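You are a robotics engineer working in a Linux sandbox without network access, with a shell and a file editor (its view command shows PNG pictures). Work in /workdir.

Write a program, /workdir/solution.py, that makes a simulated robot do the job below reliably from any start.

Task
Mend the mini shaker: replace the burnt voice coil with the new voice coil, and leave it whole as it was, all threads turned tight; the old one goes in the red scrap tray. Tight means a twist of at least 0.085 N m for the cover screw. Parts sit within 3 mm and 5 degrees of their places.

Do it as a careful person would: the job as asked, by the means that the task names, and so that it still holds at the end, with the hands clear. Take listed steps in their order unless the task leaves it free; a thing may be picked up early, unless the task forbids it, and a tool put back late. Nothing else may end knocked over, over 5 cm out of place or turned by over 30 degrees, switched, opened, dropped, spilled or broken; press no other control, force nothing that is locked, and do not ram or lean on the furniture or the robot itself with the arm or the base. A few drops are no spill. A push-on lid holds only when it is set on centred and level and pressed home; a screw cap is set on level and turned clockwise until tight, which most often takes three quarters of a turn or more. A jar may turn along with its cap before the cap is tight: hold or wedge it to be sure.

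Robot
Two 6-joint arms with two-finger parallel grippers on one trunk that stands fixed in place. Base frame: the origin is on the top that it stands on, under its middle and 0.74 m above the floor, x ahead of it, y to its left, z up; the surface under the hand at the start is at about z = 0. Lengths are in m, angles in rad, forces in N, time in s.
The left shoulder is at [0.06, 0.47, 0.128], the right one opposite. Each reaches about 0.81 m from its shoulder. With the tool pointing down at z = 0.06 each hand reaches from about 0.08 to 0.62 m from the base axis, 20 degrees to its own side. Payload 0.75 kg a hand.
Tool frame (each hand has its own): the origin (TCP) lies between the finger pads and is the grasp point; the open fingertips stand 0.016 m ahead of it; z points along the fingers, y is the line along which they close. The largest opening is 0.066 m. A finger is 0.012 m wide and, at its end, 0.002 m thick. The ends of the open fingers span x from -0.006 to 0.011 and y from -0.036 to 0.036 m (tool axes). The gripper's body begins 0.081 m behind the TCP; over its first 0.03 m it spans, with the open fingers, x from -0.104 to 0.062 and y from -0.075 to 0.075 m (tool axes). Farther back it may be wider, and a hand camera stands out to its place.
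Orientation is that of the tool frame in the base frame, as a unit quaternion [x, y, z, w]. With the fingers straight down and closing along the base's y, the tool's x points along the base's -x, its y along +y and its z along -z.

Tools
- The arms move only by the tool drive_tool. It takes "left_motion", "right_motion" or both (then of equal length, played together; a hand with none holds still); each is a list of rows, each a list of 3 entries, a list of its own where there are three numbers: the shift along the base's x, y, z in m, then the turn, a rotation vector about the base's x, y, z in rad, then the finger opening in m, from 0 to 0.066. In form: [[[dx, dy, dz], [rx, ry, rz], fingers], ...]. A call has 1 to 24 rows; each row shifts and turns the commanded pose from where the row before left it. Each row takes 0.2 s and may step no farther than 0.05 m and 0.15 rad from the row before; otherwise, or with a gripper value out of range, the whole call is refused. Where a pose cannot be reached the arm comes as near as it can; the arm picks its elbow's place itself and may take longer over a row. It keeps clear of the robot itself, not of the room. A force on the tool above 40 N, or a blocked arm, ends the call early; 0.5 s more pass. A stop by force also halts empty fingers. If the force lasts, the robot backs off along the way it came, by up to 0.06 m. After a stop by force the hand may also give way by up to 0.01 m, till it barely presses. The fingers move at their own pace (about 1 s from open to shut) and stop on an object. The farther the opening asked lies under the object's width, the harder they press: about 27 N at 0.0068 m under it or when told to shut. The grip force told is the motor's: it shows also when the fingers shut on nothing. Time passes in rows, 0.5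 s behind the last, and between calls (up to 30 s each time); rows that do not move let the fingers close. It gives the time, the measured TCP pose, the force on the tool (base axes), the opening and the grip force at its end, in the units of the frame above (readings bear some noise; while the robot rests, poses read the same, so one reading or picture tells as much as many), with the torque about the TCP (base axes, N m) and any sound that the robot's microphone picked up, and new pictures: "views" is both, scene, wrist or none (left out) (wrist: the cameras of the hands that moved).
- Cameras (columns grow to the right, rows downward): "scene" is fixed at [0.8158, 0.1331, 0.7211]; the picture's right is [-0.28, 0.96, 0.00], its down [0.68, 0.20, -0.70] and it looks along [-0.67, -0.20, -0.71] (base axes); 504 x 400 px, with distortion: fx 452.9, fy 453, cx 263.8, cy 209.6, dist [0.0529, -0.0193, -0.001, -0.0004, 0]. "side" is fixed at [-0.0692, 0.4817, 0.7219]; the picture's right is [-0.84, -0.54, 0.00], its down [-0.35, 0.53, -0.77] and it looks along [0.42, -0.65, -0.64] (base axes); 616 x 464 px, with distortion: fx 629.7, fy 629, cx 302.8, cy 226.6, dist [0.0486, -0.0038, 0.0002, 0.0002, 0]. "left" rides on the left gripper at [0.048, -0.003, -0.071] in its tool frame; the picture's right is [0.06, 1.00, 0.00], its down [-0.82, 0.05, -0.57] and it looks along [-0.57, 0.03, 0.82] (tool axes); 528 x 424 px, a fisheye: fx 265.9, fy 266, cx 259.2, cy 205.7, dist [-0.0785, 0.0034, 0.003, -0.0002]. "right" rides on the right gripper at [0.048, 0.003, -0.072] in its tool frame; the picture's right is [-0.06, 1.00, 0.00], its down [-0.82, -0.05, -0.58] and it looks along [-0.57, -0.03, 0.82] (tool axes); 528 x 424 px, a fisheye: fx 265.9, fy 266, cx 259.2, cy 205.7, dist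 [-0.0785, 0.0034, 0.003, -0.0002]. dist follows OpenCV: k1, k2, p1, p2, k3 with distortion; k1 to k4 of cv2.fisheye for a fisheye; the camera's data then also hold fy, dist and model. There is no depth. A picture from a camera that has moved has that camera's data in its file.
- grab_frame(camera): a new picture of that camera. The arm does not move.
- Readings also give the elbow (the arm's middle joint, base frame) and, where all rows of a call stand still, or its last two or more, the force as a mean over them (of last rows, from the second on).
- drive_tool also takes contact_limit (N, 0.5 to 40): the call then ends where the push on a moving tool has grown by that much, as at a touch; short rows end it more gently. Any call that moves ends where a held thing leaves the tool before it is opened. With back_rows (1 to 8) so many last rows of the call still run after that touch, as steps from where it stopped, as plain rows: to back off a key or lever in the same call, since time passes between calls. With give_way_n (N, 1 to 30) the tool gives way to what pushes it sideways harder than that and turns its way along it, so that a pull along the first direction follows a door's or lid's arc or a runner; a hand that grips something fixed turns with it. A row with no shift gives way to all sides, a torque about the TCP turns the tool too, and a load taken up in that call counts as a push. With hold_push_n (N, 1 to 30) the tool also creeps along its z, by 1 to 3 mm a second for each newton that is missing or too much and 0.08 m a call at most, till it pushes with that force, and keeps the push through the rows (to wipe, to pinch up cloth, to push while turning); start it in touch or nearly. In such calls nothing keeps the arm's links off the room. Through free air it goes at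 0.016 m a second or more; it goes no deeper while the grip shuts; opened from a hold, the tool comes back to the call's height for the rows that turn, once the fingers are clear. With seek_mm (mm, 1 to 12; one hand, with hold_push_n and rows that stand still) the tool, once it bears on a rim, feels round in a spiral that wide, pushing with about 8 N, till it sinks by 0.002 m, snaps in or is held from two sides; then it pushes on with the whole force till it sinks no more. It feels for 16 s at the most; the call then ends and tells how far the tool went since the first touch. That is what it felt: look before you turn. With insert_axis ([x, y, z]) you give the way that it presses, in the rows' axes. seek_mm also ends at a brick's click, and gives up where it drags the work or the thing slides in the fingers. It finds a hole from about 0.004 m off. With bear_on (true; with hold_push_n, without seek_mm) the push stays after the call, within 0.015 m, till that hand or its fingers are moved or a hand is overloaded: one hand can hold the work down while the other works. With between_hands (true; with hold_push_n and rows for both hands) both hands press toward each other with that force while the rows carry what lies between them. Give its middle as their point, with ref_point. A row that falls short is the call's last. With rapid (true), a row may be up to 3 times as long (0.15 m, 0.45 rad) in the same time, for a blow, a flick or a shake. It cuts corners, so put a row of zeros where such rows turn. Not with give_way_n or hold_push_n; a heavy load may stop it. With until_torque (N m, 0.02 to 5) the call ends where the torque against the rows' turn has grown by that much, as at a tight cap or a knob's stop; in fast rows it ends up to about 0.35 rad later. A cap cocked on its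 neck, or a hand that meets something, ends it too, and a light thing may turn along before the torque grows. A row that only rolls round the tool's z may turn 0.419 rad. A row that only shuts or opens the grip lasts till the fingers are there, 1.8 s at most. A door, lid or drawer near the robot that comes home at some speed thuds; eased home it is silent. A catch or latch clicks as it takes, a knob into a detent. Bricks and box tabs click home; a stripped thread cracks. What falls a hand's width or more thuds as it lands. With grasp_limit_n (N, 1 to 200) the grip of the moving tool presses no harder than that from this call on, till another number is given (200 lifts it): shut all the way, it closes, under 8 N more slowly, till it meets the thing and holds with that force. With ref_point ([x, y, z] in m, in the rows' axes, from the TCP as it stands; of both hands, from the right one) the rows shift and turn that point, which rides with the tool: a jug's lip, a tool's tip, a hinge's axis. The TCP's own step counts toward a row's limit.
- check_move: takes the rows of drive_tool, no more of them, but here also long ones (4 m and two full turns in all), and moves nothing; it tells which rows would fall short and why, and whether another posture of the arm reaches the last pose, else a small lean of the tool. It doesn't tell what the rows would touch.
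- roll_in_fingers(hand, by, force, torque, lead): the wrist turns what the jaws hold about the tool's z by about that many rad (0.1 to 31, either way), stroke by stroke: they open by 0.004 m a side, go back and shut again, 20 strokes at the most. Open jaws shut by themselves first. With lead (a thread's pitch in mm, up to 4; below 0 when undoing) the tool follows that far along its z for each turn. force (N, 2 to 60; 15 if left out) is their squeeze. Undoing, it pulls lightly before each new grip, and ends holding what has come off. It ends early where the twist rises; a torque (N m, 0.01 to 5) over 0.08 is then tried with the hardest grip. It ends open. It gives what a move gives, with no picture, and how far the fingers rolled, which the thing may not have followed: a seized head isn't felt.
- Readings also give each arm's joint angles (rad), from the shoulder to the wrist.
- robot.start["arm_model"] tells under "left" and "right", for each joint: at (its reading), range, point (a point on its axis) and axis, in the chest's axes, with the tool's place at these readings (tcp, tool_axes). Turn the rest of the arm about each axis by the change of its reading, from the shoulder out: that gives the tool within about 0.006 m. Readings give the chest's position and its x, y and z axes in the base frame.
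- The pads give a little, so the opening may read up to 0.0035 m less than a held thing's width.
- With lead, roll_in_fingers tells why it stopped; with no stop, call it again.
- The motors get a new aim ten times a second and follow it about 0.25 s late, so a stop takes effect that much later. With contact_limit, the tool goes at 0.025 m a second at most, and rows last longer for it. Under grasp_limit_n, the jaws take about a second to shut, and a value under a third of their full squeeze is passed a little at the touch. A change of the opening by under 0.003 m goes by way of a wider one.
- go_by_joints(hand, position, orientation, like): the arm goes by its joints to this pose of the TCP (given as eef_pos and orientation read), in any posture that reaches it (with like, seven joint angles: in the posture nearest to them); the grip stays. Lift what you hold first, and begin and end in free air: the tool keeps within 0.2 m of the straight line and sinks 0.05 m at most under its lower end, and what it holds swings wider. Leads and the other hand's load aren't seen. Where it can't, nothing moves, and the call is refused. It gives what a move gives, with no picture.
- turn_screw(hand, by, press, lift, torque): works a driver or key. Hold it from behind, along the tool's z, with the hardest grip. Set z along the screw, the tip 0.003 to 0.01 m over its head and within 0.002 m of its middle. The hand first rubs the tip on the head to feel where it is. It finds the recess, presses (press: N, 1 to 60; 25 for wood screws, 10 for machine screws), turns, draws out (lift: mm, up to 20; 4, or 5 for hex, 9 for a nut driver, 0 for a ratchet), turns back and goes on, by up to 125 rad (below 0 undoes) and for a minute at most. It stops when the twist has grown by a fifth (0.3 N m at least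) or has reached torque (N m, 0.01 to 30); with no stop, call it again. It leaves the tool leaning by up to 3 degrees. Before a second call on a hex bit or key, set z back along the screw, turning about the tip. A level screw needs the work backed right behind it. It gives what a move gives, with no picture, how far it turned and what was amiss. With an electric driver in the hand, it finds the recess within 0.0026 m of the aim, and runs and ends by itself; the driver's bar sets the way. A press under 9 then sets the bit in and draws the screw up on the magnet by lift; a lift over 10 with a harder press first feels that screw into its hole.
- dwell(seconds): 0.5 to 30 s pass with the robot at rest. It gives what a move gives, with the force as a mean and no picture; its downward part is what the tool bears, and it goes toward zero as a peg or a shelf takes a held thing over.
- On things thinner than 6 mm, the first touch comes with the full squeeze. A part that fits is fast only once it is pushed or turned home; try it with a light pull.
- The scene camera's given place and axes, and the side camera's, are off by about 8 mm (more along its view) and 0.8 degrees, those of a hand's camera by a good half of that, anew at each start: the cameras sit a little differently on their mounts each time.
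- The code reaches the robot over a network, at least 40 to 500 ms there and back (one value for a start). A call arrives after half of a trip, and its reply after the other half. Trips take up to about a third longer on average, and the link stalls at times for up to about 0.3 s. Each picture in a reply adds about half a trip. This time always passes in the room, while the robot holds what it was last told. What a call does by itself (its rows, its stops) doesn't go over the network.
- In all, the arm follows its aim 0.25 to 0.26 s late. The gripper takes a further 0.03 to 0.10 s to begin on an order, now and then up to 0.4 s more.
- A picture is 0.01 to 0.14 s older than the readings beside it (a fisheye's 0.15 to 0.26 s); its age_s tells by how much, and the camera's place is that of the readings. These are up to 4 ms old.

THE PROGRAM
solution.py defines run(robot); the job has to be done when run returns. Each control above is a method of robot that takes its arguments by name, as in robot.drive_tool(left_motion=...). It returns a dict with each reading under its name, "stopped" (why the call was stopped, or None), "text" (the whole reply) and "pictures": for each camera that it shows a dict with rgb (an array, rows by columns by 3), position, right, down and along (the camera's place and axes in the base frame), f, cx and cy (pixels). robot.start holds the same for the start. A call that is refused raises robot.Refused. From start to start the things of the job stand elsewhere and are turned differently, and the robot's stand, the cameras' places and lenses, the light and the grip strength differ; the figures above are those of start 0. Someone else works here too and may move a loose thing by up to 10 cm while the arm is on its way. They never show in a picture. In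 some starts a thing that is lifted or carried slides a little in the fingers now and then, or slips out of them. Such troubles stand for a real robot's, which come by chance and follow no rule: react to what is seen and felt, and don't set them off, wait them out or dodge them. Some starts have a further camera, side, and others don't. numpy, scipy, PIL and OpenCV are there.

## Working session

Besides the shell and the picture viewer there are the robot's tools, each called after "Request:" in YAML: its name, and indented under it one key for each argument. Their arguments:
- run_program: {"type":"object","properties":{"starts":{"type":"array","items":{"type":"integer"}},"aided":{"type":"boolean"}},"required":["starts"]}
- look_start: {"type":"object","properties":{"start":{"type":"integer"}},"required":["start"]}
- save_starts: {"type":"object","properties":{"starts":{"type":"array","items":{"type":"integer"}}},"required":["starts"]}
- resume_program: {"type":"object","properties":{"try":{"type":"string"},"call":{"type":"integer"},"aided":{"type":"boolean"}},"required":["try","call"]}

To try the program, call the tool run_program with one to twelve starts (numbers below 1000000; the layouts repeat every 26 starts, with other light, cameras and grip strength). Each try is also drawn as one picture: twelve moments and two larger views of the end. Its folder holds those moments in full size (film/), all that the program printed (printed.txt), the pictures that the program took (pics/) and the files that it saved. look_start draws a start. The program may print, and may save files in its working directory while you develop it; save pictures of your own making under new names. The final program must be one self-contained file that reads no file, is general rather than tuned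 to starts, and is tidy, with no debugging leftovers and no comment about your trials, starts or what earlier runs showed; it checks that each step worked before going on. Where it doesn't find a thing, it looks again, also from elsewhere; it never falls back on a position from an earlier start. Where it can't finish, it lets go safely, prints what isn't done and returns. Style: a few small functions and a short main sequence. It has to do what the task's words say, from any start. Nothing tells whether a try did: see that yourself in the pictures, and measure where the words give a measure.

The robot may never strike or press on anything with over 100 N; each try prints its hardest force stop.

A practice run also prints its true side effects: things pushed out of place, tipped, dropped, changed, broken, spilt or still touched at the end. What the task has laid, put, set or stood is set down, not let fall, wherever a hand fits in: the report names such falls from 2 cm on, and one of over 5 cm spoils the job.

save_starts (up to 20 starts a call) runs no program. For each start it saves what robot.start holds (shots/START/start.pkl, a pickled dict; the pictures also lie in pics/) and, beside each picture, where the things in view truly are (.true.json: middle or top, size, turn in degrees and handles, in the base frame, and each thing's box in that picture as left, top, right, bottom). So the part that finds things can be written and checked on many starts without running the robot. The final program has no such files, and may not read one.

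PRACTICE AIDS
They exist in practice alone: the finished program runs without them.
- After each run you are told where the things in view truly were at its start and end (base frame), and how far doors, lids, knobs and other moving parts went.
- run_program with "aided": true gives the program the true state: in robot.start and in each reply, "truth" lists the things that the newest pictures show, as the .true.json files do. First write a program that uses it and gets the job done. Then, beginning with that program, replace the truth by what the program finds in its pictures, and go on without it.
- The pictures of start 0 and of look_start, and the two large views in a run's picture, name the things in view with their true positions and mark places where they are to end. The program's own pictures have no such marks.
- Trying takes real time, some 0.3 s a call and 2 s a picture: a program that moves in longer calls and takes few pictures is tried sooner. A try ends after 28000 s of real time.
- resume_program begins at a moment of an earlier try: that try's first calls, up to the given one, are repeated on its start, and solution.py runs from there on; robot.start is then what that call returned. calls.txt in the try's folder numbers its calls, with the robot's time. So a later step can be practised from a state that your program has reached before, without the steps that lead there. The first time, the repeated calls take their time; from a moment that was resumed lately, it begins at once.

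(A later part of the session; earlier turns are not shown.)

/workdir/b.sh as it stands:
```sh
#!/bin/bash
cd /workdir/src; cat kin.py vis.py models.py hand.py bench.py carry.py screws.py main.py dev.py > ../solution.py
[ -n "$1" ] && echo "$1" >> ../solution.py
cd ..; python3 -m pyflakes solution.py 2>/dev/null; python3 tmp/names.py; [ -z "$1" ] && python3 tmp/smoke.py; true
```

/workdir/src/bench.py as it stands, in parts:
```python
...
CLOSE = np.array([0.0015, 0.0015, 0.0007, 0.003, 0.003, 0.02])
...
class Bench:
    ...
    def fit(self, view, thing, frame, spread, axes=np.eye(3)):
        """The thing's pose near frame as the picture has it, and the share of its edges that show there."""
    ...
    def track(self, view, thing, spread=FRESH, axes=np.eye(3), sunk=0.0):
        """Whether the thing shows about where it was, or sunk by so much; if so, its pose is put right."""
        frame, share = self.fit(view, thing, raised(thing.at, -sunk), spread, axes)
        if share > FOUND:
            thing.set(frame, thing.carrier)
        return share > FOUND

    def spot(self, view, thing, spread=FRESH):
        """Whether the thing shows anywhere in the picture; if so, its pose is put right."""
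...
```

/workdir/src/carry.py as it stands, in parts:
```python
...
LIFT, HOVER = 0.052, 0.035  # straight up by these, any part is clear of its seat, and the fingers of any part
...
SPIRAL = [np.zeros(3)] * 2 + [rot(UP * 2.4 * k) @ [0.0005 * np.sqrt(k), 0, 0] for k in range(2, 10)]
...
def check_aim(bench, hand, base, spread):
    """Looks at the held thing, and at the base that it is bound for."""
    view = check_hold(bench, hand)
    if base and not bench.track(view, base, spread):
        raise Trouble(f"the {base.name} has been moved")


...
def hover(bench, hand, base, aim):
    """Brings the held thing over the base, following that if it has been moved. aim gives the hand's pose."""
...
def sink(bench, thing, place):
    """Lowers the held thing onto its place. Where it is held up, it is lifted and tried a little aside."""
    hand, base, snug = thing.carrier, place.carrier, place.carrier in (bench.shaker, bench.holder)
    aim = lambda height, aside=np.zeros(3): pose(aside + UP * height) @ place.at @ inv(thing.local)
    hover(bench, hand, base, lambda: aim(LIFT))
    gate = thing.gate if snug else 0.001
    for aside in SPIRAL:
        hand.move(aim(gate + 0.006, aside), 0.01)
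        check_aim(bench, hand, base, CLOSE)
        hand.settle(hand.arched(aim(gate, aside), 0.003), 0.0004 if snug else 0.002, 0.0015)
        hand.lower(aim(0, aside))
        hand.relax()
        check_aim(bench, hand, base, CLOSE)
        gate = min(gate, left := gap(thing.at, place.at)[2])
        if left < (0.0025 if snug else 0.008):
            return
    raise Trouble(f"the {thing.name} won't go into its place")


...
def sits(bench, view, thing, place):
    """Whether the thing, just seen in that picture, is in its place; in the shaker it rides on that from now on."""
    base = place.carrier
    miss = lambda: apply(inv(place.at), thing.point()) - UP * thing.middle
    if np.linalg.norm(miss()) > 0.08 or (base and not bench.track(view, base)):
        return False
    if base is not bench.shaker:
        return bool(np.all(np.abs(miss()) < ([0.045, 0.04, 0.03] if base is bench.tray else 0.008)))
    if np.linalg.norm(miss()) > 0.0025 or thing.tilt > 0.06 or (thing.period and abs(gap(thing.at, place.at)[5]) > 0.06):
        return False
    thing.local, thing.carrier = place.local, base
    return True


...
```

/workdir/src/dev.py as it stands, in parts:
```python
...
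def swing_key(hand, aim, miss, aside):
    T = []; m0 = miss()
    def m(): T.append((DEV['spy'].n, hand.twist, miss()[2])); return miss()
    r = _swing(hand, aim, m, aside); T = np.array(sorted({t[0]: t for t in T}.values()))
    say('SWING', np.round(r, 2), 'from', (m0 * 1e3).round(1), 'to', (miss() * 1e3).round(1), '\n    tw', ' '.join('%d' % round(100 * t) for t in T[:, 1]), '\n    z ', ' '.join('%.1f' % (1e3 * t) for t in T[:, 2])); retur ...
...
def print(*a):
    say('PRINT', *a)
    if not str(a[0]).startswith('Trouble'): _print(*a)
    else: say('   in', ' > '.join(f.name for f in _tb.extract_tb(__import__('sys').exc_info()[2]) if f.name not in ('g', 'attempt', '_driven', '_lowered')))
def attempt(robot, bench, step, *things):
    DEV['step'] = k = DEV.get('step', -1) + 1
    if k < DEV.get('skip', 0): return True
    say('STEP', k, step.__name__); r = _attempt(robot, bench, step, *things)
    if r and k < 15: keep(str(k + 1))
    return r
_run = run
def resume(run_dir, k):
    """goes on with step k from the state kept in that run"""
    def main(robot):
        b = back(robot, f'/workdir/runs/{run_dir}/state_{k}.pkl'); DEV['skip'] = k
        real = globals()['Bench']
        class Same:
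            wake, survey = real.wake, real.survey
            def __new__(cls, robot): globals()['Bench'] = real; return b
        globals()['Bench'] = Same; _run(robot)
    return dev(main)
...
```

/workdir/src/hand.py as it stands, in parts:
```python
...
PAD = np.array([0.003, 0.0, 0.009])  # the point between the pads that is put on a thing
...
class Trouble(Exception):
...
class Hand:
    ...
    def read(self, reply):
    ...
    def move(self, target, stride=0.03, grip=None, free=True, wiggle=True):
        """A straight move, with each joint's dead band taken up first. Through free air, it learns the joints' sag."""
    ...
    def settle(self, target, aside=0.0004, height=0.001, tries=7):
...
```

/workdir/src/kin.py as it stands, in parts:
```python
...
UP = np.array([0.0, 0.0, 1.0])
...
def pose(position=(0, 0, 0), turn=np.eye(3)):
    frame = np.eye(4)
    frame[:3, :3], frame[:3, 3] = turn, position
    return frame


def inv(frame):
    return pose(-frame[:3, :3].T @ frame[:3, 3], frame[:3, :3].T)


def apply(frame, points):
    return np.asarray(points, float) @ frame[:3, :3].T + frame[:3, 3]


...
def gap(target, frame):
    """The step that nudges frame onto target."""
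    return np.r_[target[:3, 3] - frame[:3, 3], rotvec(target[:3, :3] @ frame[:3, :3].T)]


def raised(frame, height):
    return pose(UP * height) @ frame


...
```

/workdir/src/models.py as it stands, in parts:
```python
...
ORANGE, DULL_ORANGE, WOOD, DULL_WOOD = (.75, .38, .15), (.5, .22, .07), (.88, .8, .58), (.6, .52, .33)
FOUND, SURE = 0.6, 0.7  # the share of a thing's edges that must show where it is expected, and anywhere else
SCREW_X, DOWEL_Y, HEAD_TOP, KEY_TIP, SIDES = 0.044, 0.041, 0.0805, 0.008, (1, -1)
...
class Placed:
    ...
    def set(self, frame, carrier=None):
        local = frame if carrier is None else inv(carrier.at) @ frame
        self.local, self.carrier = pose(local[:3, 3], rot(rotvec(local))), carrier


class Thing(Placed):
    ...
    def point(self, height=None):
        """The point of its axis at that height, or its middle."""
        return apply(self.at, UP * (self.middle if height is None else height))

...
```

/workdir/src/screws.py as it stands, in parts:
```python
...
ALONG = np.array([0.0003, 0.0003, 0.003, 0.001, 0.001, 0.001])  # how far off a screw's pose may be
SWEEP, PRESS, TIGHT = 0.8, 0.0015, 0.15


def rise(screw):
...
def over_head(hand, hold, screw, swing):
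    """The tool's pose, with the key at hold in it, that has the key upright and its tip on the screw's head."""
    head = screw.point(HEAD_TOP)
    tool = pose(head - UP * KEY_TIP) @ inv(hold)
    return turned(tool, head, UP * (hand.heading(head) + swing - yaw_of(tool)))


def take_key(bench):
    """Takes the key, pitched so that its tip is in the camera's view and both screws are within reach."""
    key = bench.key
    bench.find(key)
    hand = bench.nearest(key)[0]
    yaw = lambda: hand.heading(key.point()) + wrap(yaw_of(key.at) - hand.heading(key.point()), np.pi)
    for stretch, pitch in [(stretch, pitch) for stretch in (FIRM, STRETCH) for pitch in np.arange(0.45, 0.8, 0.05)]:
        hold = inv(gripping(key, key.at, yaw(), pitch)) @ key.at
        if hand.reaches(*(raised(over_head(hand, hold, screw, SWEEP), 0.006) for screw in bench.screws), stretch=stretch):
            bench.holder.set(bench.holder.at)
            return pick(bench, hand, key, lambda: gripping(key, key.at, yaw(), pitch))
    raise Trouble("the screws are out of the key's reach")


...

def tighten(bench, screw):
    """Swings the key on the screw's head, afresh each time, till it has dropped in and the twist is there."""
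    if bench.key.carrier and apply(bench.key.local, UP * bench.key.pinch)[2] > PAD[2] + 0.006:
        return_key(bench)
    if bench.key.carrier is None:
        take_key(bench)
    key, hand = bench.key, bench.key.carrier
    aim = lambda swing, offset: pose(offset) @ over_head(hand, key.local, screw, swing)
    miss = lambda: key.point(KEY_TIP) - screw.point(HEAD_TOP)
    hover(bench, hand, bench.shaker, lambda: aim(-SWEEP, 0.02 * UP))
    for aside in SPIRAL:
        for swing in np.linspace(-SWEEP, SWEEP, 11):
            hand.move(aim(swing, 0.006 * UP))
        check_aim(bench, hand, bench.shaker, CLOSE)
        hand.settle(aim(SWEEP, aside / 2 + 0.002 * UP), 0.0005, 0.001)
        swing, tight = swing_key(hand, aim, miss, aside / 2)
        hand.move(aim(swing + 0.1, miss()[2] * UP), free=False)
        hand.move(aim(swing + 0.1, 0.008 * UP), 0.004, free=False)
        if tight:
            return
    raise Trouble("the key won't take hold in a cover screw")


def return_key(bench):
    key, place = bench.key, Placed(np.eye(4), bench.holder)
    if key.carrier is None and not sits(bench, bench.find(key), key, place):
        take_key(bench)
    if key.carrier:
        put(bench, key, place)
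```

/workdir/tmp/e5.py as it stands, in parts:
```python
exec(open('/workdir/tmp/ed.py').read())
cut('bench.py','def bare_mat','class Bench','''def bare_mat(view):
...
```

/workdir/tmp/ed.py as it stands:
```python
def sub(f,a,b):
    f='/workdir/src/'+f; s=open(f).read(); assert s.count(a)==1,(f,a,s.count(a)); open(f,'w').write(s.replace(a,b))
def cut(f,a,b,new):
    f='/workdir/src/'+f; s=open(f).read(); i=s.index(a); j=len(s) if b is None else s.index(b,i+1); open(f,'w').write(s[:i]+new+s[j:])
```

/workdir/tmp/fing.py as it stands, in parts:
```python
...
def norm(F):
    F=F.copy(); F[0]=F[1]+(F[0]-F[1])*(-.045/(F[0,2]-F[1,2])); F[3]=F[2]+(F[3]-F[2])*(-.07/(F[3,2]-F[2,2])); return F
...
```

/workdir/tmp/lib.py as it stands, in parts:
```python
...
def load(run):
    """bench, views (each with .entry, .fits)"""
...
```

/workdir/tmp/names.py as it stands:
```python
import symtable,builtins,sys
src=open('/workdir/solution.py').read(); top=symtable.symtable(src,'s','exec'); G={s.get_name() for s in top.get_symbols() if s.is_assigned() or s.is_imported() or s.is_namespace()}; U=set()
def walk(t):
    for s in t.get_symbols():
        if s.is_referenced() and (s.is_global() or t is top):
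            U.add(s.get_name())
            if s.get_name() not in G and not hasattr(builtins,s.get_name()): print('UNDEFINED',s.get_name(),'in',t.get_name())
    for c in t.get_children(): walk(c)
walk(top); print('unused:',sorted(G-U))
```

View /workdir/tmp/m.png

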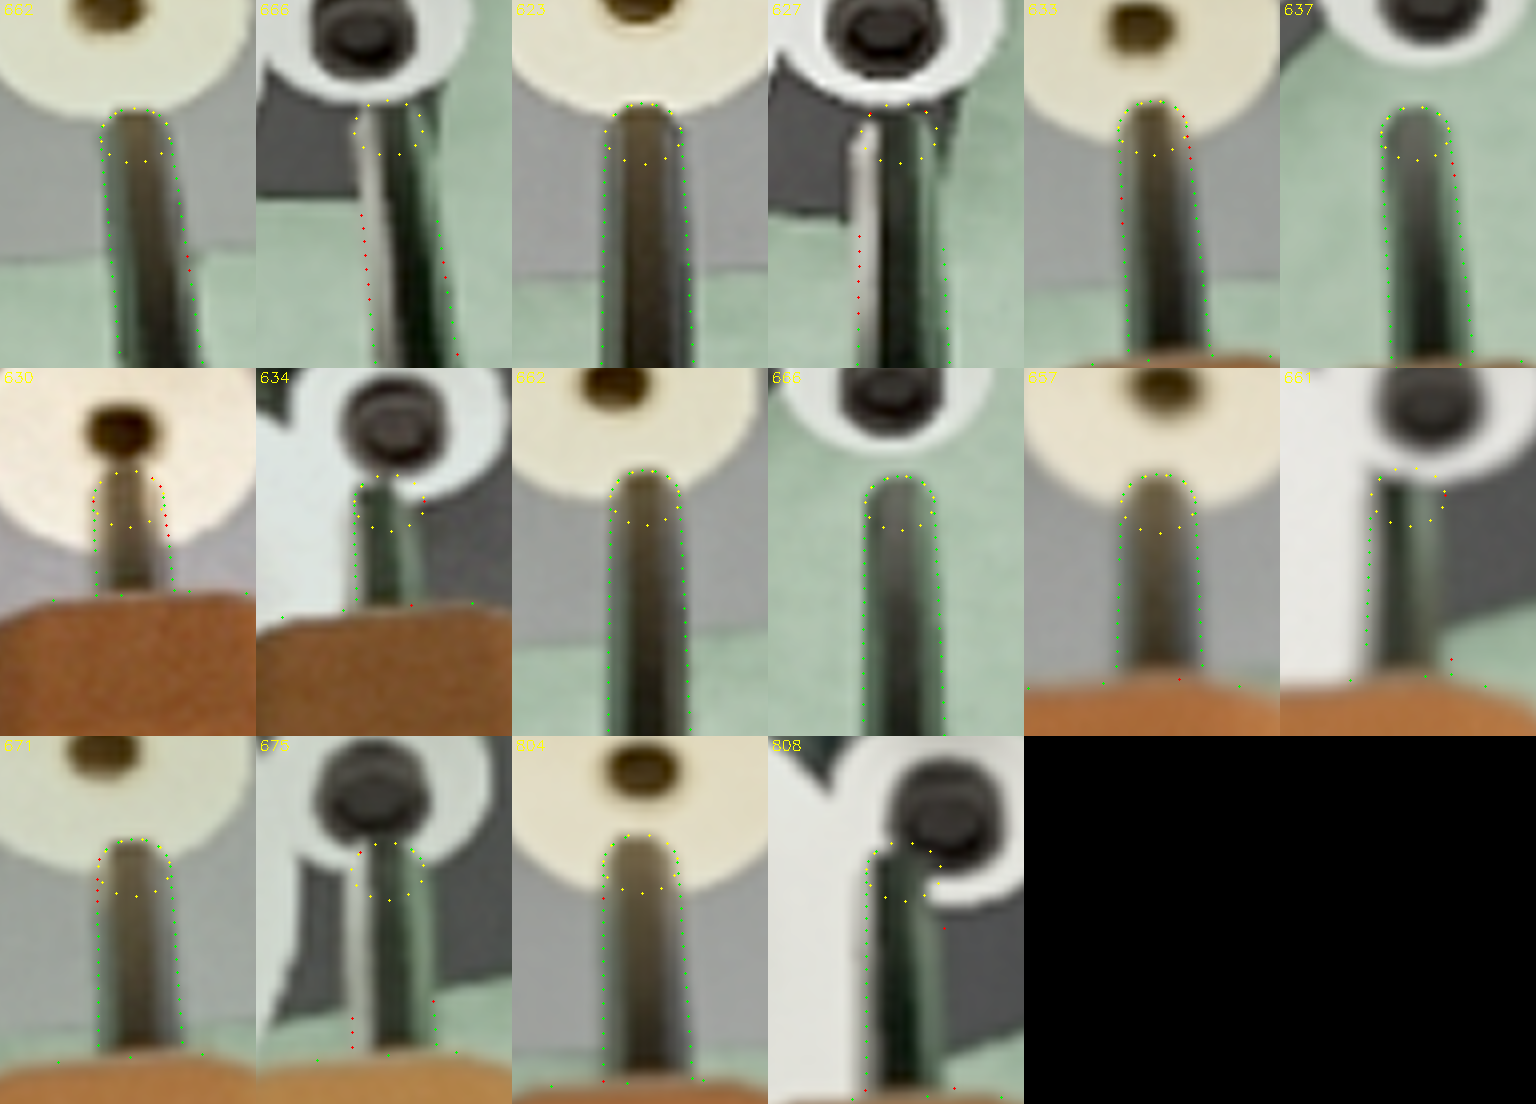

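```bash
cd /workdir && cat > tmp/shares.py <<'E'
exec(open('/workdir/tmp/lib.py').read())
import collections
names='shaker cover ring old new tray key holder s1 s2'.split()
R=collections.defaultdict(list)
for run in sorted(glob.glob('runs/04[01]_*')+glob.glob('runs/039_*')):
    try: L=pickle.load(open(run+'/log.pkl','rb'))
    except Exception: continue
    for e in L:
        if e['name']=='fit' and e['axes'] and e['thing']<8:
            m=pose(UP*.06); d=gap(e['after']@m,e['before']@m)
            R[e['thing']].append((e['share'],np.linalg.norm(d[:3])*1e3,run[5:],e['n']))
for t in sorted(R):
    s=np.array([r[0] for r in R[t]]); print(names[t],len(s),np.histogram(s,np.arange(0,1.01,.1))[0])
    low=[r for r in R[t] if .3<r[0]<.6]; c=collections.defaultdict(list)
    for r in low: c[r[2]].append('%d:%.2f/%.1f'%(r[3],r[0],r[1]))
    for k in c: print('    ',k,len(c[k]),' '.join(c[k][:4]))
E
python3 tmp/shares.py
```

```text
shaker 1332 [  0   0   0   0   0   8  11 109 380 824]
     041_start57 8 299:0.56/0.8 309:0.53/0.6 319:0.57/1.0 329:0.55/0.8
cover 195 [  1   0   0   0   0   0   1   6  68 119]
ring 200 [ 2  0  0  0  0  0 14 86 85 13]
old 85 [ 0  0  0  0  0  0  0  0  2 83]
new 209 [ 0  0  0  0  0  1 35 45 68 60]
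     039_start29 1 342:0.59/1.0
tray 94 [ 0  0  0  0  1  0  0  6 52 35]
     039_start28 1 281:0.50/13.8
key 678 [ 13  15   7   2  20 119  89 144 162 107]
     039_start30 4 608:0.43/7.2 614:0.48/11.3 622:0.54/12.4 626:0.32/3.5
     041_start52 19 692:0.57/2.5 692:0.58/2.5 720:0.55/0.5 720:0.53/0.5
     041_start54 43 1751:0.59/1.0 1751:0.57/1.1 1761:0.52/0.7 1761:0.56/4.6
     041_start56 7 2284:0.56/2.6 2284:0.57/2.9 2284:0.56/4.0 2284:0.58/10.8
     041_start60 27 746:0.59/1.6 748:0.58/0.3 748:0.58/0.6 775:0.53/0.6
     041_start73 35 911:0.52/0.5 911:0.59/1.5 911:0.59/6.4 911:0.57/13.1
holder 229 [  6   0   0   0   0   0   1   0  22 200]
```

```bash
cd /workdir && cat tmp/ed.py && cat > tmp/e1.py <<'E'
exec(open('/workdir/tmp/ed.py').read())
sub('models','''FOUND, SURE = 0.6, 0.7  # the share of a thing's edges that must show where it is expected, and anywhere else''',
'''THERE, FOUND, SURE = 0.45, 0.6, 0.7  # the share of a thing's edges that must show in its place, near that, and anywhere else''')
sub('bench','''        frame, share = self.fit(view, thing, raised(thing.at, -sunk), spread, axes)
        if share > FOUND:
            thing.set(frame, thing.carrier)
        return share > FOUND
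''','''        frame, share = self.fit(view, thing, raised(thing.at, -sunk), spread, axes)
        found = share > (THERE if np.linalg.norm(apply(frame, UP * thing.middle) - thing.point()) < 0.003 else FOUND)
        if found:
            thing.set(frame, thing.carrier)
        return found
''')
sub('carry','''        hand.move(aim(gate + 0.006, aside), 0.01)
''','''        hand.move(aim(LIFT if thing is bench.key else gate + 0.006, aside), 0.01)
''')
sub('carry','''        check_aim(bench, hand, base, CLOSE)
        gate = min(''','''        check_aim(bench, hand, None if thing is bench.key else base, CLOSE)
        gate = min(''')
sub('carry','''(base and not bench.track(view, base)):
        return False
    if base is not bench.shaker:
        return bool(np.all(np.abs(miss()) < ([0.045, 0.04, 0.03] if base is bench.tray else 0.008)))''','''(base in (bench.shaker, bench.tray) and not bench.track(view, base)):
        return False
    if base is not bench.shaker:
        return bool(np.all(np.abs(miss()) < ([0.045, 0.04, 0.025] if base else 0.008)))''')
sub('screws','''for pitch in np.arange(0.45, 0.8, 0.05)]:''','''for pitch in KEY_PITCHES]:''')
sub('screws','''SWEEP, PRESS, TIGHT = 0.8, 0.0015, 0.15
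''','''SWEEP, PRESS, TIGHT = 0.8, 0.0015, 0.15
KEY_PITCHES = (0.55, 0.6, 0.5, 0.65, 0.45, 0.7, 0.75)
''')
cut('screws','def tighten(bench, screw):','def return_key','''def sight_key(bench):
    """Sees how the key sits in the hand, over the holder where its tip shows plainly; one that has slid is taken anew."""
    key = bench.key
    if key.carrier:
        hover(bench, key.carrier, bench.holder, lambda: raised(bench.holder.at, LIFT) @ inv(key.local))
        if apply(key.local, UP * key.pinch)[2] > PAD[2] + 0.006:
            return_key(bench)
    if key.carrier is None:
        take_key(bench)
    return key.carrier, key.local


def tighten(bench, screw):
    """Swings the key on the screw's head, afresh each time, till it has dropped in and the twist is there."""
    aim = lambda swing, offset: pose(offset) @ over_head(hand, hold, screw, swing)
    miss = lambda: apply(hand.at @ hold, UP * KEY_TIP) - screw.point(HEAD_TOP)
    for aside in SPIRAL:
        hand, hold = sight_key(bench)
        hover(bench, hand, bench.shaker, lambda: aim(-SWEEP, 0.02 * UP))
        for swing in np.linspace(-SWEEP, SWEEP, 11):
            hand.move(aim(swing, 0.006 * UP))
        check_aim(bench, hand, bench.shaker, CLOSE)
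        if np.linalg.norm(apply(bench.key.local - hold, UP * bench.key.pinch)) > 0.002:
            continue
        hand.settle(aim(SWEEP, aside + 0.002 * UP), 0.0005, 0.001)
        swing, tight = swing_key(hand, aim, miss, aside)
        hand.move(aim(swing + 0.1, miss()[2] * UP), free=False)
        hand.move(aim(swing + 0.1, 0.008 * UP), 0.004, free=False)
        if tight:
            return
    raise Trouble("the key won't take hold in a cover screw")


''')
E
python3 tmp/e1.py && ./b.sh && grep -n "KEPT 12" runs/041_start{54,56,59,62,60,73,52,61}/say.txt
```

```text
def sub(f,a,b):
    f='/workdir/src/'+f; s=open(f).read(); assert s.count(a)==1,(f,a,s.count(a)); open(f,'w').write(s.replace(a,b))
def cut(f,a,b,new):
    f='/workdir/src/'+f; s=open(f).read(); i=s.index(a); j=len(s) if b is None else s.index(b,i+1); open(f,'w').write(s[:i]+new+s[j:])Traceback (most recent call last):
  File "/workdir/tmp/e1.py", line 2, in <module>
    sub('models','''FOUND, SURE = 0.6, 0.7  # the share of a thing's edges that must show where it is expected, and anywhere else''',
    ~~~^^^^^^^^^^^^^^^^^^^^^^^^^^^^^^^^^^^^^^^^^^^^^^^^^^^^^^^^^^^^^^^^^^^^^^^^^^^^^^^^^^^^^^^^^^^^^^^^^^^^^^^^^^^^^^^^^^^^^^^^^^^^^^
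    '''THERE, FOUND, SURE = 0.45, 0.6, 0.7  # the share of a thing's edges that must show in its place, near that, and anywhere else''')
    ^^^^^^^^^^^^^^^^^^^^^^^^^^^^^^^^^^^^^^^^^^^^^^^^^^^^^^^^^^^^^^^^^^^^^^^^^^^^^^^^^^^^^^^^^^^^^^^^^^^^^^^^^^^^^^^^^^^^^^^^^^^^^^^^^^^^
  File "<string>", line 2, in sub
FileNotFoundError: [Errno 2] No such file or directory: '/workdir/src/models'
```

```bash
cd /workdir && cat > tmp/ed.py <<'E'
def _p(f): return '/workdir/src/'+f+('' if f.endswith('.py') else '.py')
def sub(f,a,b):
    f=_p(f); s=open(f).read(); assert s.count(a)==1,(f,a,s.count(a)); open(f,'w').write(s.replace(a,b))
def cut(f,a,b,new):
    f=_p(f); s=open(f).read(); i=s.index(a); j=len(s) if b is None else s.index(b,i+1); open(f,'w').write(s[:i]+new+s[j:])
E
python3 tmp/e1.py && cat > tmp/e2.py <<'E'
exec(open('/workdir/tmp/ed.py').read())
sub('dev',"    if k < DEV.get('skip', 0): return True\n","    if k < DEV.get('skip', 0) or k in DEV.get('omit', ()) or k > DEV.get('last', 99) and step is not withdraw: return True\n")
sub('dev',"def resume(run_dir, k):","def omit(*ks): DEV['omit'] = ks\ndef last(k): DEV['last'] = k\ndef resume(run_dir, k):")
E
python3 tmp/e2.py && ./b.sh && ./b.sh "omit(*range(2, 12))" && cat tmp/tr.sh
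```

```text
unused: ['DOWEL_Y', 'last', 'omit', 'resume', 'truth']
Not done: finding the shaker, looking over the bench, undoing the first screw, undoing the second screw, taking the cover off, taking the flexure ring out, scrapping the burnt coil, fitting the new coil, fitting the flexure ring, fitting the cover, running the first screw in, running the second screw in, tightening the first screw, tightening the second screw, putting the key back.
screw, undoing the second screw, taking the cover off, taking the flexure ring out, scrapping the burnt coil, fitting the new coil, fitting the flexure ring, fitting the cover, running the first screw in, running the second screw in, tightening the first screw, tightening the second screw, putting the key back.
[30 0] END cpu 5

unused: ['DOWEL_Y', 'last', 'resume', 'truth']
#!/bin/bash
# tr.sh run [starts]: troubles, grouped
cd /workdir/runs; r=$1; shift
for d in $(if [ $# = 0 ]; then ls -d ${r}_start*; else for s in "$@"; do echo ${r}_start$s; done; fi); do echo -n "== $d: "
awk '/STEP/{if(sw)printf " sw%d",sw; if(lo>1)printf " lo%d",lo; sw=0; lo=0; st=$4; if(st>1)printf " |%s%s",st,$1; next} /SWING/{sw++; next} /lowered/{lo++; next} /PRINT Trouble/{sub(/.*Trouble: /,""); m=substr($0,1,60); next} /\]    in /{n=$1; sub(/.*   in /,""); gsub(/ > /,">"); k=m " @" $0; if(k==last)printf "*"; else printf "\n     %s %s",n,k; last=k; next} /Error/{printf "\n   %s",$0} END{print ""}' $d/say.txt; done
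```

Request:
run_program:
  starts: [52,54,56,59,60,62,73,47]

```text
start 52: the program ran to its end; ended at 420 s after 224 calls; force stops 0; side effects: none; picture: runs/042_start52/film.png
truly, at the start (base frame, m): mini shaker body middle [0.27, -0.082, 0.038], turned -85.0 degrees; new voice coil middle [0.413, -0.189, 0.031], turned -14.0 degrees; flexure ring middle [0.27, -0.082, 0.072], turned -85.0 degrees; shaker cover middle [0.27, -0.082, 0.079], turned -85.0 degrees; cover screw middle [0.266, -0.038, 0.07], turned -85.0 degrees; cover screw middle [0.274, -0.126, 0.07], turned -85.0 degrees; burnt voice coil middle [0.27, -0.082, 0.074], turned -85.0 degrees; red scrap tray top [0.381, 0.163, 0.004], turned -81.0 degrees; t-handle hex key middle [0.373, -0.444, 0.059], turned 6.0 degrees; spares board middle [0.349, -0.406, 0.02], turned -84.0 degrees; red scrap tray middle [0.381, 0.163, 0.015], turned -81.0 degrees; orange t-shirt middle [0.621, -0.427, 0.03], its own corners (two of the hem, then the upper outer ends) [[0.589, -0.438, 0.009], [0.614, -0.445, 0.001], [0.679, -0.513, 0.001], [0.594, -0.327, 0.002]], the middle of its top edge [0.664, -0.41, 0.002], 22% lying open; shaker leaflet middle [0.581, -0.051, 0.133], turned -96.0 degrees; red lead middle [0.462, -0.571, 0.003]; yellow lead middle [0.462, -0.595, 0.003]; green lead middle [0.462, -0.618, 0.003]
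truly, at the end (base frame, m): mini shaker body middle [0.27, -0.082, 0.038], turned -85.0 degrees; new voice coil middle [0.413, -0.189, 0.031], turned -14.0 degrees; flexure ring middle [0.27, -0.082, 0.072], turned -85.0 degrees; shaker cover middle [0.27, -0.082, 0.079], turned -85.0 degrees; cover screw middle [0.266, -0.038, 0.07], turned -130.0 degrees; cover screw middle [0.274, -0.126, 0.07], turned -125.0 degrees; burnt voice coil middle [0.27, -0.082, 0.074], turned -85.0 degrees; red scrap tray top [0.381, 0.163, 0.004], turned -81.0 degrees; t-handle hex key middle [0.368, -0.447, 0.059], turned 6.0 degrees; blue shop towel middle [0.35, 0.438, 0.016], its own corners [[0.361, 0.476, 0.001], [0.429, 0.432, 0.019], [0.403, 0.453, 0.019], [0.229, 0.484, 0.001]], 29% lying open; spares board middle [0.346, -0.407, 0.02], turned -86.0 degrees; red plug middle [0.219, -0.572, 0.007], turned 90.0 degrees; yellow plug middle [0.219, -0.596, 0.007], turned 90.0 degrees; green plug middle [0.219, -0.62, 0.007], turned 90.0 degrees; blue plug middle [0.219, -0.64, 0.007], turned -90.0 degrees; white plug middle [0.219, -0.668, 0.007], turned 90.0 degrees
The shaker is mended.

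start 54: the program ran to its end; ended at 644 s after 357 calls; force stops 0; side effects: none; picture: runs/042_start54/film.png
truly, at the start (base frame, m): mini shaker body middle [0.306, -0.099, 0.038], turned -134.0 degrees; new voice coil middle [0.218, -0.283, 0.012], turned 170.0 degrees; flexure ring middle [0.306, -0.099, 0.072], turned -134.0 degrees; shaker cover middle [0.306, -0.099, 0.079], turned -134.0 degrees; cover screw middle [0.337, -0.067, 0.07], turned -134.0 degrees; cover screw middle [0.276, -0.131, 0.07], turned -134.0 degrees; burnt voice coil middle [0.306, -0.099, 0.074], turned -134.0 degrees; red scrap tray top [0.342, 0.258, 0.004], turned -86.0 degrees; t-handle hex key middle [0.379, -0.379, 0.059], turned 4.0 degrees; red scrap tray middle [0.342, 0.258, 0.015], turned -86.0 degrees; shaker leaflet middle [0.58, -0.046, 0.133], turned -88.0 degrees; spares board middle [0.357, -0.34, 0.02], turned -86.0 degrees; red shop towel middle [0.62, 0.306, 0.023], its own corners [[0.692, 0.294, 0.011], [0.677, 0.224, 0.001], [0.648, 0.249, 0.02], [0.576, 0.405, 0.001]], 21% lying open; blue shop towel middle [0.35, 0.438, 0.016], its own corners [[0.361, 0.476, 0.001], [0.429, 0.432, 0.019], [0.403, 0.453, 0.019], [0.229, 0.484, 0.001]], 29% lying open
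truly, at the end (base frame, m): mini shaker body middle [0.306, -0.099, 0.038], turned -134.0 degrees; new voice coil middle [0.218, -0.283, 0.012], turned 170.0 degrees; shaker cover middle [0.306, -0.099, 0.079], turned -134.0 degrees; cover screw middle [0.337, -0.067, 0.07], turned 175.0 degrees; cover screw middle [0.276, -0.131, 0.07], turned -169.0 degrees; burnt voice coil middle [0.306, -0.099, 0.074], turned -134.0 degrees; red scrap tray top [0.342, 0.258, 0.004], turned -86.0 degrees; t-handle hex key middle [0.378, -0.38, 0.059], turned 2.0 degrees; blue shop towel middle [0.35, 0.438, 0.016], its own corners [[0.361, 0.476, 0.001], [0.429, 0.432, 0.019], [0.403, 0.453, 0.019], [0.229, 0.484, 0.001]], 29% lying open; spares board middle [0.355, -0.341, 0.02], turned -88.0 degrees; red plug middle [0.219, -0.572, 0.007], turned 90.0 degrees; yellow plug middle [0.219, -0.596, 0.007], turned 90.0 degrees; red scrap tray middle [0.342, 0.258, 0.015], turned -86.0 degrees; green plug middle [0.219, -0.62, 0.007], turned 90.0 degrees; blue plug middle [0.219, -0.64, 0.007], turned -90.0 degrees; white plug middle [0.219, -0.668, 0.007], turned 90.0 degrees
The shaker is mended.

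start 56: the program ran to its end; ended at 1219 s after 628 calls; force stops 0; side effects: none; picture: runs/042_start56/film.png
truly, at the start (base frame, m): mini shaker body middle [0.286, -0.109, 0.038], turned -123.0 degrees; new voice coil middle [0.375, -0.261, 0.031], turned -23.0 degrees; flexure ring middle [0.286, -0.109, 0.072], turned -123.0 degrees; shaker cover middle [0.286, -0.109, 0.079], turned -123.0 degrees; cover screw middle [0.31, -0.072, 0.07], turned -123.0 degrees; cover screw middle [0.262, -0.146, 0.07], turned -123.0 degrees; burnt voice coil middle [0.286, -0.109, 0.074], turned -123.0 degrees; red scrap tray top [0.365, 0.165, 0.004], turned -121.0 degrees; red scrap tray middle [0.365, 0.165, 0.015], turned -121.0 degrees; shaker leaflet middle [0.587, -0.033, 0.133], turned -82.0 degrees; t-handle hex key middle [0.376, -0.424, 0.059], turned 14.0 degrees; spares board middle [0.347, -0.39, 0.02], turned -76.0 degrees; red shop towel middle [0.62, 0.306, 0.023], its own corners [[0.692, 0.294, 0.011], [0.677, 0.224, 0.001], [0.648, 0.249, 0.02], [0.576, 0.405, 0.001]], 21% lying open; blue shop towel middle [0.35, 0.438, 0.016], its own corners [[0.361, 0.476, 0.001], [0.429, 0.432, 0.019], [0.403, 0.453, 0.019], [0.229, 0.484, 0.001]], 29% lying open
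truly, at the end (base frame, m): mini shaker body middle [0.286, -0.109, 0.038], turned -123.0 degrees; new voice coil middle [0.375, -0.261, 0.031], turned -23.0 degrees; shaker cover middle [0.286, -0.109, 0.079], turned -123.0 degrees; cover screw middle [0.31, -0.072, 0.07], turned -171.0 degrees; cover screw middle [0.262, -0.146, 0.07], turned -160.0 degrees; burnt voice coil middle [0.286, -0.11, 0.074], turned -123.0 degrees; red scrap tray top [0.365, 0.165, 0.004], turned -121.0 degrees; t-handle hex key middle [0.374, -0.425, 0.059], turned 13.0 degrees; blue shop towel middle [0.35, 0.438, 0.016], its own corners [[0.361, 0.476, 0.001], [0.429, 0.432, 0.019], [0.403, 0.453, 0.019], [0.229, 0.484, 0.001]], 29% lying open; spares board middle [0.347, -0.39, 0.02], turned -76.0 degrees; red plug middle [0.219, -0.572, 0.007], turned 90.0 degrees; yellow plug middle [0.219, -0.596, 0.007], turned 90.0 degrees; green plug middle [0.219, -0.62, 0.007], turned 90.0 degrees; blue plug middle [0.219, -0.64, 0.007], turned -90.0 degrees; white plug middle [0.219, -0.668, 0.007], turned 90.0 degrees; red scrap tray middle [0.365, 0.165, 0.015], turned -121.0 degrees
The shaker is mended.

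start 59: the program ran to its end; ended at 446 s after 236 calls; force stops 0; side effects: none; picture: runs/042_start59/film.png
truly, at the start (base frame, m): mini shaker body middle [0.301, -0.003, 0.038], turned -78.0 degrees; new voice coil middle [0.2, -0.236, 0.031], turned -80.0 degrees; flexure ring middle [0.301, -0.003, 0.072], turned -78.0 degrees; shaker cover middle [0.301, -0.003, 0.079], turned -78.0 degrees; cover screw middle [0.291, 0.04, 0.07], turned -78.0 degrees; cover screw middle [0.31, -0.046, 0.07], turned -78.0 degrees; burnt voice coil middle [0.301, -0.003, 0.074], turned -78.0 degrees; red scrap tray top [0.306, 0.339, 0.004], turned -85.0 degrees; t-handle hex key middle [0.353, -0.298, 0.059], turned -2.0 degrees; red scrap tray middle [0.306, 0.339, 0.015], turned -85.0 degrees; spares board middle [0.335, -0.257, 0.02], turned -92.0 degrees; shaker leaflet middle [0.556, 0.027, 0.133], turned -87.0 degrees; blue shop towel middle [0.3, 0.538, 0.016], its own corners [[0.311, 0.576, 0.001], [0.379, 0.533, 0.019], [0.353, 0.553, 0.019], [0.179, 0.584, 0.001]], 29% lying open; red shop towel middle [0.57, 0.406, 0.023], its own corners [[0.642, 0.394, 0.011], [0.627, 0.324, 0.001], [0.599, 0.349, 0.02], [0.526, 0.505, 0.001]], 21% lying open
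truly, at the end (base frame, m): mini shaker body middle [0.301, -0.003, 0.038], turned -78.0 degrees; new voice coil middle [0.2, -0.236, 0.031], turned -80.0 degrees; shaker cover middle [0.301, -0.003, 0.079], turned -78.0 degrees; cover screw middle [0.291, 0.04, 0.07], turned -126.0 degrees; cover screw middle [0.31, -0.046, 0.07], turned -105.0 degrees; burnt voice coil middle [0.301, -0.003, 0.074], turned -78.0 degrees; red scrap tray top [0.306, 0.339, 0.004], turned -85.0 degrees; t-handle hex key middle [0.352, -0.299, 0.059], turned -2.0 degrees; red plug middle [0.169, -0.472, 0.007], turned 90.0 degrees; yellow plug middle [0.169, -0.496, 0.007], turned 90.0 degrees; green plug middle [0.169, -0.52, 0.007], turned 90.0 degrees; red scrap tray middle [0.306, 0.339, 0.015], turned -85.0 degrees; blue plug middle [0.169, -0.54, 0.007], turned -90.0 degrees; blue shop towel middle [0.3, 0.538, 0.016], its own corners [[0.311, 0.576, 0.001], [0.379, 0.533, 0.019], [0.353, 0.553, 0.019], [0.179, 0.584, 0.001]], 29% lying open; white plug middle [0.169, -0.568, 0.007], turned 90.0 degrees; spares board middle [0.333, -0.258, 0.02], turned -93.0 degrees
The shaker is mended.

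start 60: the program ran to its end; ended at 2224 s after 1375 calls; force stops 0; side effects: none; picture: runs/042_start60/film.png
truly, at the start (base frame, m): mini shaker body middle [0.33, -0.09, 0.038], turned -58.0 degrees; new voice coil middle [0.356, -0.283, 0.039], turned 172.0 degrees; flexure ring middle [0.33, -0.09, 0.072], turned -58.0 degrees; shaker cover middle [0.33, -0.09, 0.079], turned -58.0 degrees; cover screw middle [0.307, -0.053, 0.07], turned -58.0 degrees; cover screw middle [0.354, -0.127, 0.07], turned -58.0 degrees; burnt voice coil middle [0.33, -0.09, 0.074], turned -58.0 degrees; red scrap tray top [0.258, 0.074, 0.004], turned -177.0 degrees; t-handle hex key middle [0.343, -0.394, 0.059], turned -6.0 degrees; red scrap tray middle [0.258, 0.074, 0.015], turned -177.0 degrees; spares board middle [0.328, -0.352, 0.02], turned -96.0 degrees; shaker leaflet middle [0.548, -0.024, 0.133], turned -92.0 degrees; orange t-shirt middle [0.571, -0.377, 0.03], its own corners (two of the hem, then the upper outer ends) [[0.539, -0.388, 0.009], [0.564, -0.395, 0.001], [0.629, -0.463, 0.001], [0.544, -0.277, 0.002]], the middle of its top edge [0.614, -0.36, 0.002], 22% lying open; red lead middle [0.412, -0.521, 0.003]; yellow lead middle [0.412, -0.544, 0.003]; red shop towel middle [0.57, 0.356, 0.023], its own corners [[0.642, 0.344, 0.011], [0.627, 0.274, 0.001], [0.598, 0.299, 0.02], [0.526, 0.455, 0.001]], 21% lying open
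truly, at the end (base frame, m): mini shaker body middle [0.33, -0.09, 0.038], turned -58.0 degrees; new voice coil middle [0.323, -0.162, 0.016], turned -145.0 degrees; shaker cover middle [0.33, -0.09, 0.079], turned -58.0 degrees; cover screw middle [0.307, -0.053, 0.07], turned -57.0 degrees; cover screw middle [0.354, -0.127, 0.07], turned -57.0 degrees; burnt voice coil middle [0.33, -0.09, 0.074], turned -58.0 degrees; red scrap tray top [0.258, 0.074, 0.004], turned -177.0 degrees; blue shop towel middle [0.3, 0.488, 0.016], its own corners [[0.311, 0.526, 0.001], [0.379, 0.483, 0.019], [0.353, 0.503, 0.019], [0.179, 0.534, 0.001]], 29% lying open; red plug middle [0.169, -0.522, 0.007], turned 90.0 degrees; spares board middle [0.322, -0.354, 0.02], turned -100.0 degrees; yellow plug middle [0.169, -0.546, 0.007], turned 90.0 degrees; green plug middle [0.169, -0.57, 0.007], turned 90.0 degrees; blue plug middle [0.169, -0.59, 0.007], turned -90.0 degrees; white plug middle [0.169, -0.618, 0.007], turned 90.0 degrees; red lead middle [0.412, -0.521, 0.003]; yellow lead middle [0.412, -0.544, 0.003]
Not done: tightening the first screw, tightening the second screw, putting the key back.

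start 62: the program ran to its end; ended at 1484 s after 870 calls; force stops 0; side effects: none; picture: runs/042_start62/film.png
truly, at the start (base frame, m): mini shaker body middle [0.29, -0.147, 0.038], turned -44.0 degrees; new voice coil middle [0.378, -0.305, 0.039], turned 71.0 degrees; flexure ring middle [0.29, -0.147, 0.072], turned -44.0 degrees; shaker cover middle [0.29, -0.147, 0.079], turned -44.0 degrees; cover screw middle [0.259, -0.117, 0.07], turned -44.0 degrees; cover screw middle [0.322, -0.178, 0.07], turned -44.0 degrees; burnt voice coil middle [0.29, -0.147, 0.074], turned -44.0 degrees; red scrap tray top [0.307, 0.179, 0.004], turned -107.0 degrees; t-handle hex key middle [0.369, -0.377, 0.059], turned 16.0 degrees; spares board middle [0.338, -0.344, 0.02], turned -74.0 degrees; red scrap tray middle [0.307, 0.179, 0.015], turned -107.0 degrees; shaker leaflet middle [0.56, -0.061, 0.133], turned -89.0 degrees; orange t-shirt middle [0.571, -0.427, 0.03], its own corners (two of the hem, then the upper outer ends) [[0.539, -0.438, 0.009], [0.564, -0.445, 0.001], [0.629, -0.513, 0.001], [0.544, -0.327, 0.002]], the middle of its top edge [0.614, -0.41, 0.002], 22% lying open; red lead middle [0.412, -0.571, 0.003]; yellow lead middle [0.412, -0.594, 0.003]; green lead middle [0.412, -0.618, 0.003]
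truly, at the end (base frame, m): mini shaker body middle [0.29, -0.147, 0.038], turned -44.0 degrees; new voice coil middle [0.378, -0.306, 0.039], turned 71.0 degrees; shaker cover middle [0.29, -0.147, 0.079], turned -44.0 degrees; cover screw middle [0.259, -0.117, 0.07], turned -79.0 degrees; cover screw middle [0.322, -0.178, 0.07], turned -85.0 degrees; burnt voice coil middle [0.29, -0.147, 0.074], turned -44.0 degrees; red scrap tray top [0.307, 0.179, 0.004], turned -107.0 degrees; t-handle hex key middle [0.369, -0.378, 0.059], turned 16.0 degrees; blue shop towel middle [0.3, 0.438, 0.016], its own corners [[0.311, 0.476, 0.001], [0.379, 0.433, 0.019], [0.353, 0.453, 0.019], [0.179, 0.484, 0.001]], 29% lying open; spares board middle [0.338, -0.345, 0.02], turned -74.0 degrees; red plug middle [0.169, -0.572, 0.007], turned 90.0 degrees; yellow plug middle [0.169, -0.596, 0.007], turned 90.0 degrees; green plug middle [0.169, -0.62, 0.007], turned 90.0 degrees; blue plug middle [0.169, -0.64, 0.007], turned -90.0 degrees; red scrap tray middle [0.307, 0.179, 0.015], turned -107.0 degrees; white plug middle [0.169, -0.668, 0.007], turned 90.0 degrees
The shaker is mended.

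start 73: the program ran to its end; ended at 395 s after 225 calls; force stops 0; side effects: none; picture: runs/042_start73/film.png
truly, at the start (base frame, m): mini shaker body middle [0.41, -0.047, 0.038], turned -62.0 degrees; new voice coil middle [0.291, -0.385, 0.039], turned 82.0 degrees; flexure ring middle [0.41, -0.047, 0.072], turned -62.0 degrees; shaker cover middle [0.41, -0.047, 0.079], turned -62.0 degrees; cover screw middle [0.389, -0.008, 0.07], turned -62.0 degrees; cover screw middle [0.43, -0.086, 0.07], turned -62.0 degrees; burnt voice coil middle [0.41, -0.047, 0.074], turned -62.0 degrees; red scrap tray top [0.341, 0.181, 0.004], turned -102.0 degrees; red scrap tray middle [0.341, 0.181, 0.015], turned -102.0 degrees; shaker leaflet middle [0.626, -0.038, 0.133], turned -92.0 degrees; t-handle hex key middle [0.35, -0.443, 0.059], turned -7.0 degrees; spares board middle [0.335, -0.401, 0.02], turned -97.0 degrees; blue shop towel middle [0.35, 0.438, 0.016], its own corners [[0.361, 0.476, 0.001], [0.429, 0.432, 0.019], [0.403, 0.453, 0.019], [0.229, 0.484, 0.001]], 29% lying open; red shop towel middle [0.62, 0.306, 0.023], its own corners [[0.692, 0.294, 0.011], [0.677, 0.224, 0.001], [0.648, 0.249, 0.02], [0.576, 0.405, 0.001]], 21% lying open
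truly, at the end (base frame, m): mini shaker body middle [0.41, -0.047, 0.038], turned -62.0 degrees; new voice coil middle [0.292, -0.385, 0.039], turned 83.0 degrees; shaker cover middle [0.41, -0.047, 0.079], turned -62.0 degrees; cover screw middle [0.389, -0.008, 0.07], turned -119.0 degrees; cover screw middle [0.43, -0.086, 0.07], turned -92.0 degrees; burnt voice coil middle [0.41, -0.047, 0.074], turned -62.0 degrees; red scrap tray top [0.341, 0.181, 0.004], turned -102.0 degrees; t-handle hex key middle [0.352, -0.443, 0.059], turned -7.0 degrees; spares board middle [0.336, -0.401, 0.02], turned -96.0 degrees; blue shop towel middle [0.35, 0.438, 0.016], its own corners [[0.361, 0.476, 0.001], [0.429, 0.432, 0.019], [0.403, 0.453, 0.019], [0.229, 0.484, 0.001]], 29% lying open; red plug middle [0.219, -0.572, 0.007], turned 90.0 degrees; yellow plug middle [0.219, -0.596, 0.007], turned 90.0 degrees; green plug middle [0.219, -0.62, 0.007], turned 90.0 degrees; blue plug middle [0.219, -0.64, 0.007], turned -90.0 degrees; red scrap tray middle [0.341, 0.181, 0.015], turned -102.0 degrees; white plug middle [0.219, -0.668, 0.007], turned 90.0 degrees
The shaker is mended.

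start 47: the program ran to its end; ended at 1405 s after 829 calls; force stops 0; side effects: none; picture: runs/042_start47/film.png
truly, at the start (base frame, m): mini shaker body middle [0.41, -0.047, 0.038], turned -62.0 degrees; new voice coil middle [0.291, -0.385, 0.039], turned 82.0 degrees; shaker cover middle [0.41, -0.047, 0.079], turned -62.0 degrees; cover screw middle [0.389, -0.008, 0.07], turned -62.0 degrees; cover screw middle [0.43, -0.086, 0.07], turned -62.0 degrees; burnt voice coil middle [0.41, -0.047, 0.074], turned -62.0 degrees; red scrap tray top [0.341, 0.181, 0.004], turned -102.0 degrees; red scrap tray middle [0.341, 0.181, 0.015], turned -102.0 degrees; t-handle hex key middle [0.35, -0.443, 0.059], turned -7.0 degrees; spares board middle [0.335, -0.401, 0.02], turned -97.0 degrees; shaker leaflet middle [0.626, -0.038, 0.133], turned -92.0 degrees; blue shop towel middle [0.35, 0.438, 0.016], its own corners [[0.361, 0.476, 0.001], [0.429, 0.432, 0.019], [0.403, 0.453, 0.019], [0.229, 0.484, 0.001]], 29% lying open; red shop towel middle [0.62, 0.306, 0.023], its own corners [[0.692, 0.294, 0.011], [0.677, 0.224, 0.001], [0.648, 0.249, 0.02], [0.576, 0.405, 0.001]], 21% lying open
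truly, at the end (base frame, m): mini shaker body middle [0.41, -0.047, 0.038], turned -62.0 degrees; new voice coil middle [0.289, -0.384, 0.039], turned 81.0 degrees; shaker cover middle [0.41, -0.047, 0.079], turned -62.0 degrees; cover screw middle [0.389, -0.008, 0.07], turned -98.0 degrees; cover screw middle [0.43, -0.086, 0.07], turned -93.0 degrees; burnt voice coil middle [0.41, -0.047, 0.074], turned -62.0 degrees; red scrap tray top [0.341, 0.181, 0.004], turned -102.0 degrees; t-handle hex key middle [0.346, -0.445, 0.059], turned -7.0 degrees; spares board middle [0.332, -0.402, 0.02], turned -98.0 degrees; blue shop towel middle [0.35, 0.438, 0.016], its own corners [[0.361, 0.476, 0.001], [0.429, 0.432, 0.019], [0.403, 0.453, 0.019], [0.229, 0.484, 0.001]], 29% lying open; red plug middle [0.219, -0.572, 0.007], turned 90.0 degrees; yellow plug middle [0.219, -0.596, 0.007], turned 90.0 degrees; green plug middle [0.219, -0.62, 0.007], turned 90.0 degrees; blue plug middle [0.219, -0.64, 0.007], turned -90.0 degrees; red scrap tray middle [0.341, 0.181, 0.015], turned -102.0 degrees; white plug middle [0.219, -0.668, 0.007], turned 90.0 degrees
The shaker is mended.
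```

```bash
cd /workdir; tmp/tr.sh 042 | cut -c1-200 | head -70; for s in 52 54 59 73; do grep -c SWING runs/042_start$s/say.txt; done
```

```text
== 042_start47:  |12[57 sw7 |13[380 sw9 |14[794 |15[825
== 042_start52:  |12[49 sw2 |13[143 sw1 |14[183 |15[220
== 042_start54:  |12[49 sw4 |13[236 sw2 |14[321 |15[353
== 042_start56:  |12[51 sw6 |13[392 sw4 |14[592 |15[624
== 042_start59:  |12[49 sw1 |13[121 sw2 |14[200 |15[232
== 042_start60:  |12[53
     [520 the key won't take hold in a cover screw. @tighten*
     [1207 the right hand was stopped in row 1 (right hand): the held t @tighten>sight_key>hover>go>move>send>drive
     [1239 the hex key can't be found. @tighten>sight_key>take_key>find**** sw16 lo8 |13[1371
== 042_start62:  |12[51 sw7 |13[380 sw8 lo2 |14[834 |15[866
== 042_start73:  |12[55 sw2 |13[146 sw1 |14[190 |15[221
3
6
3
3
```

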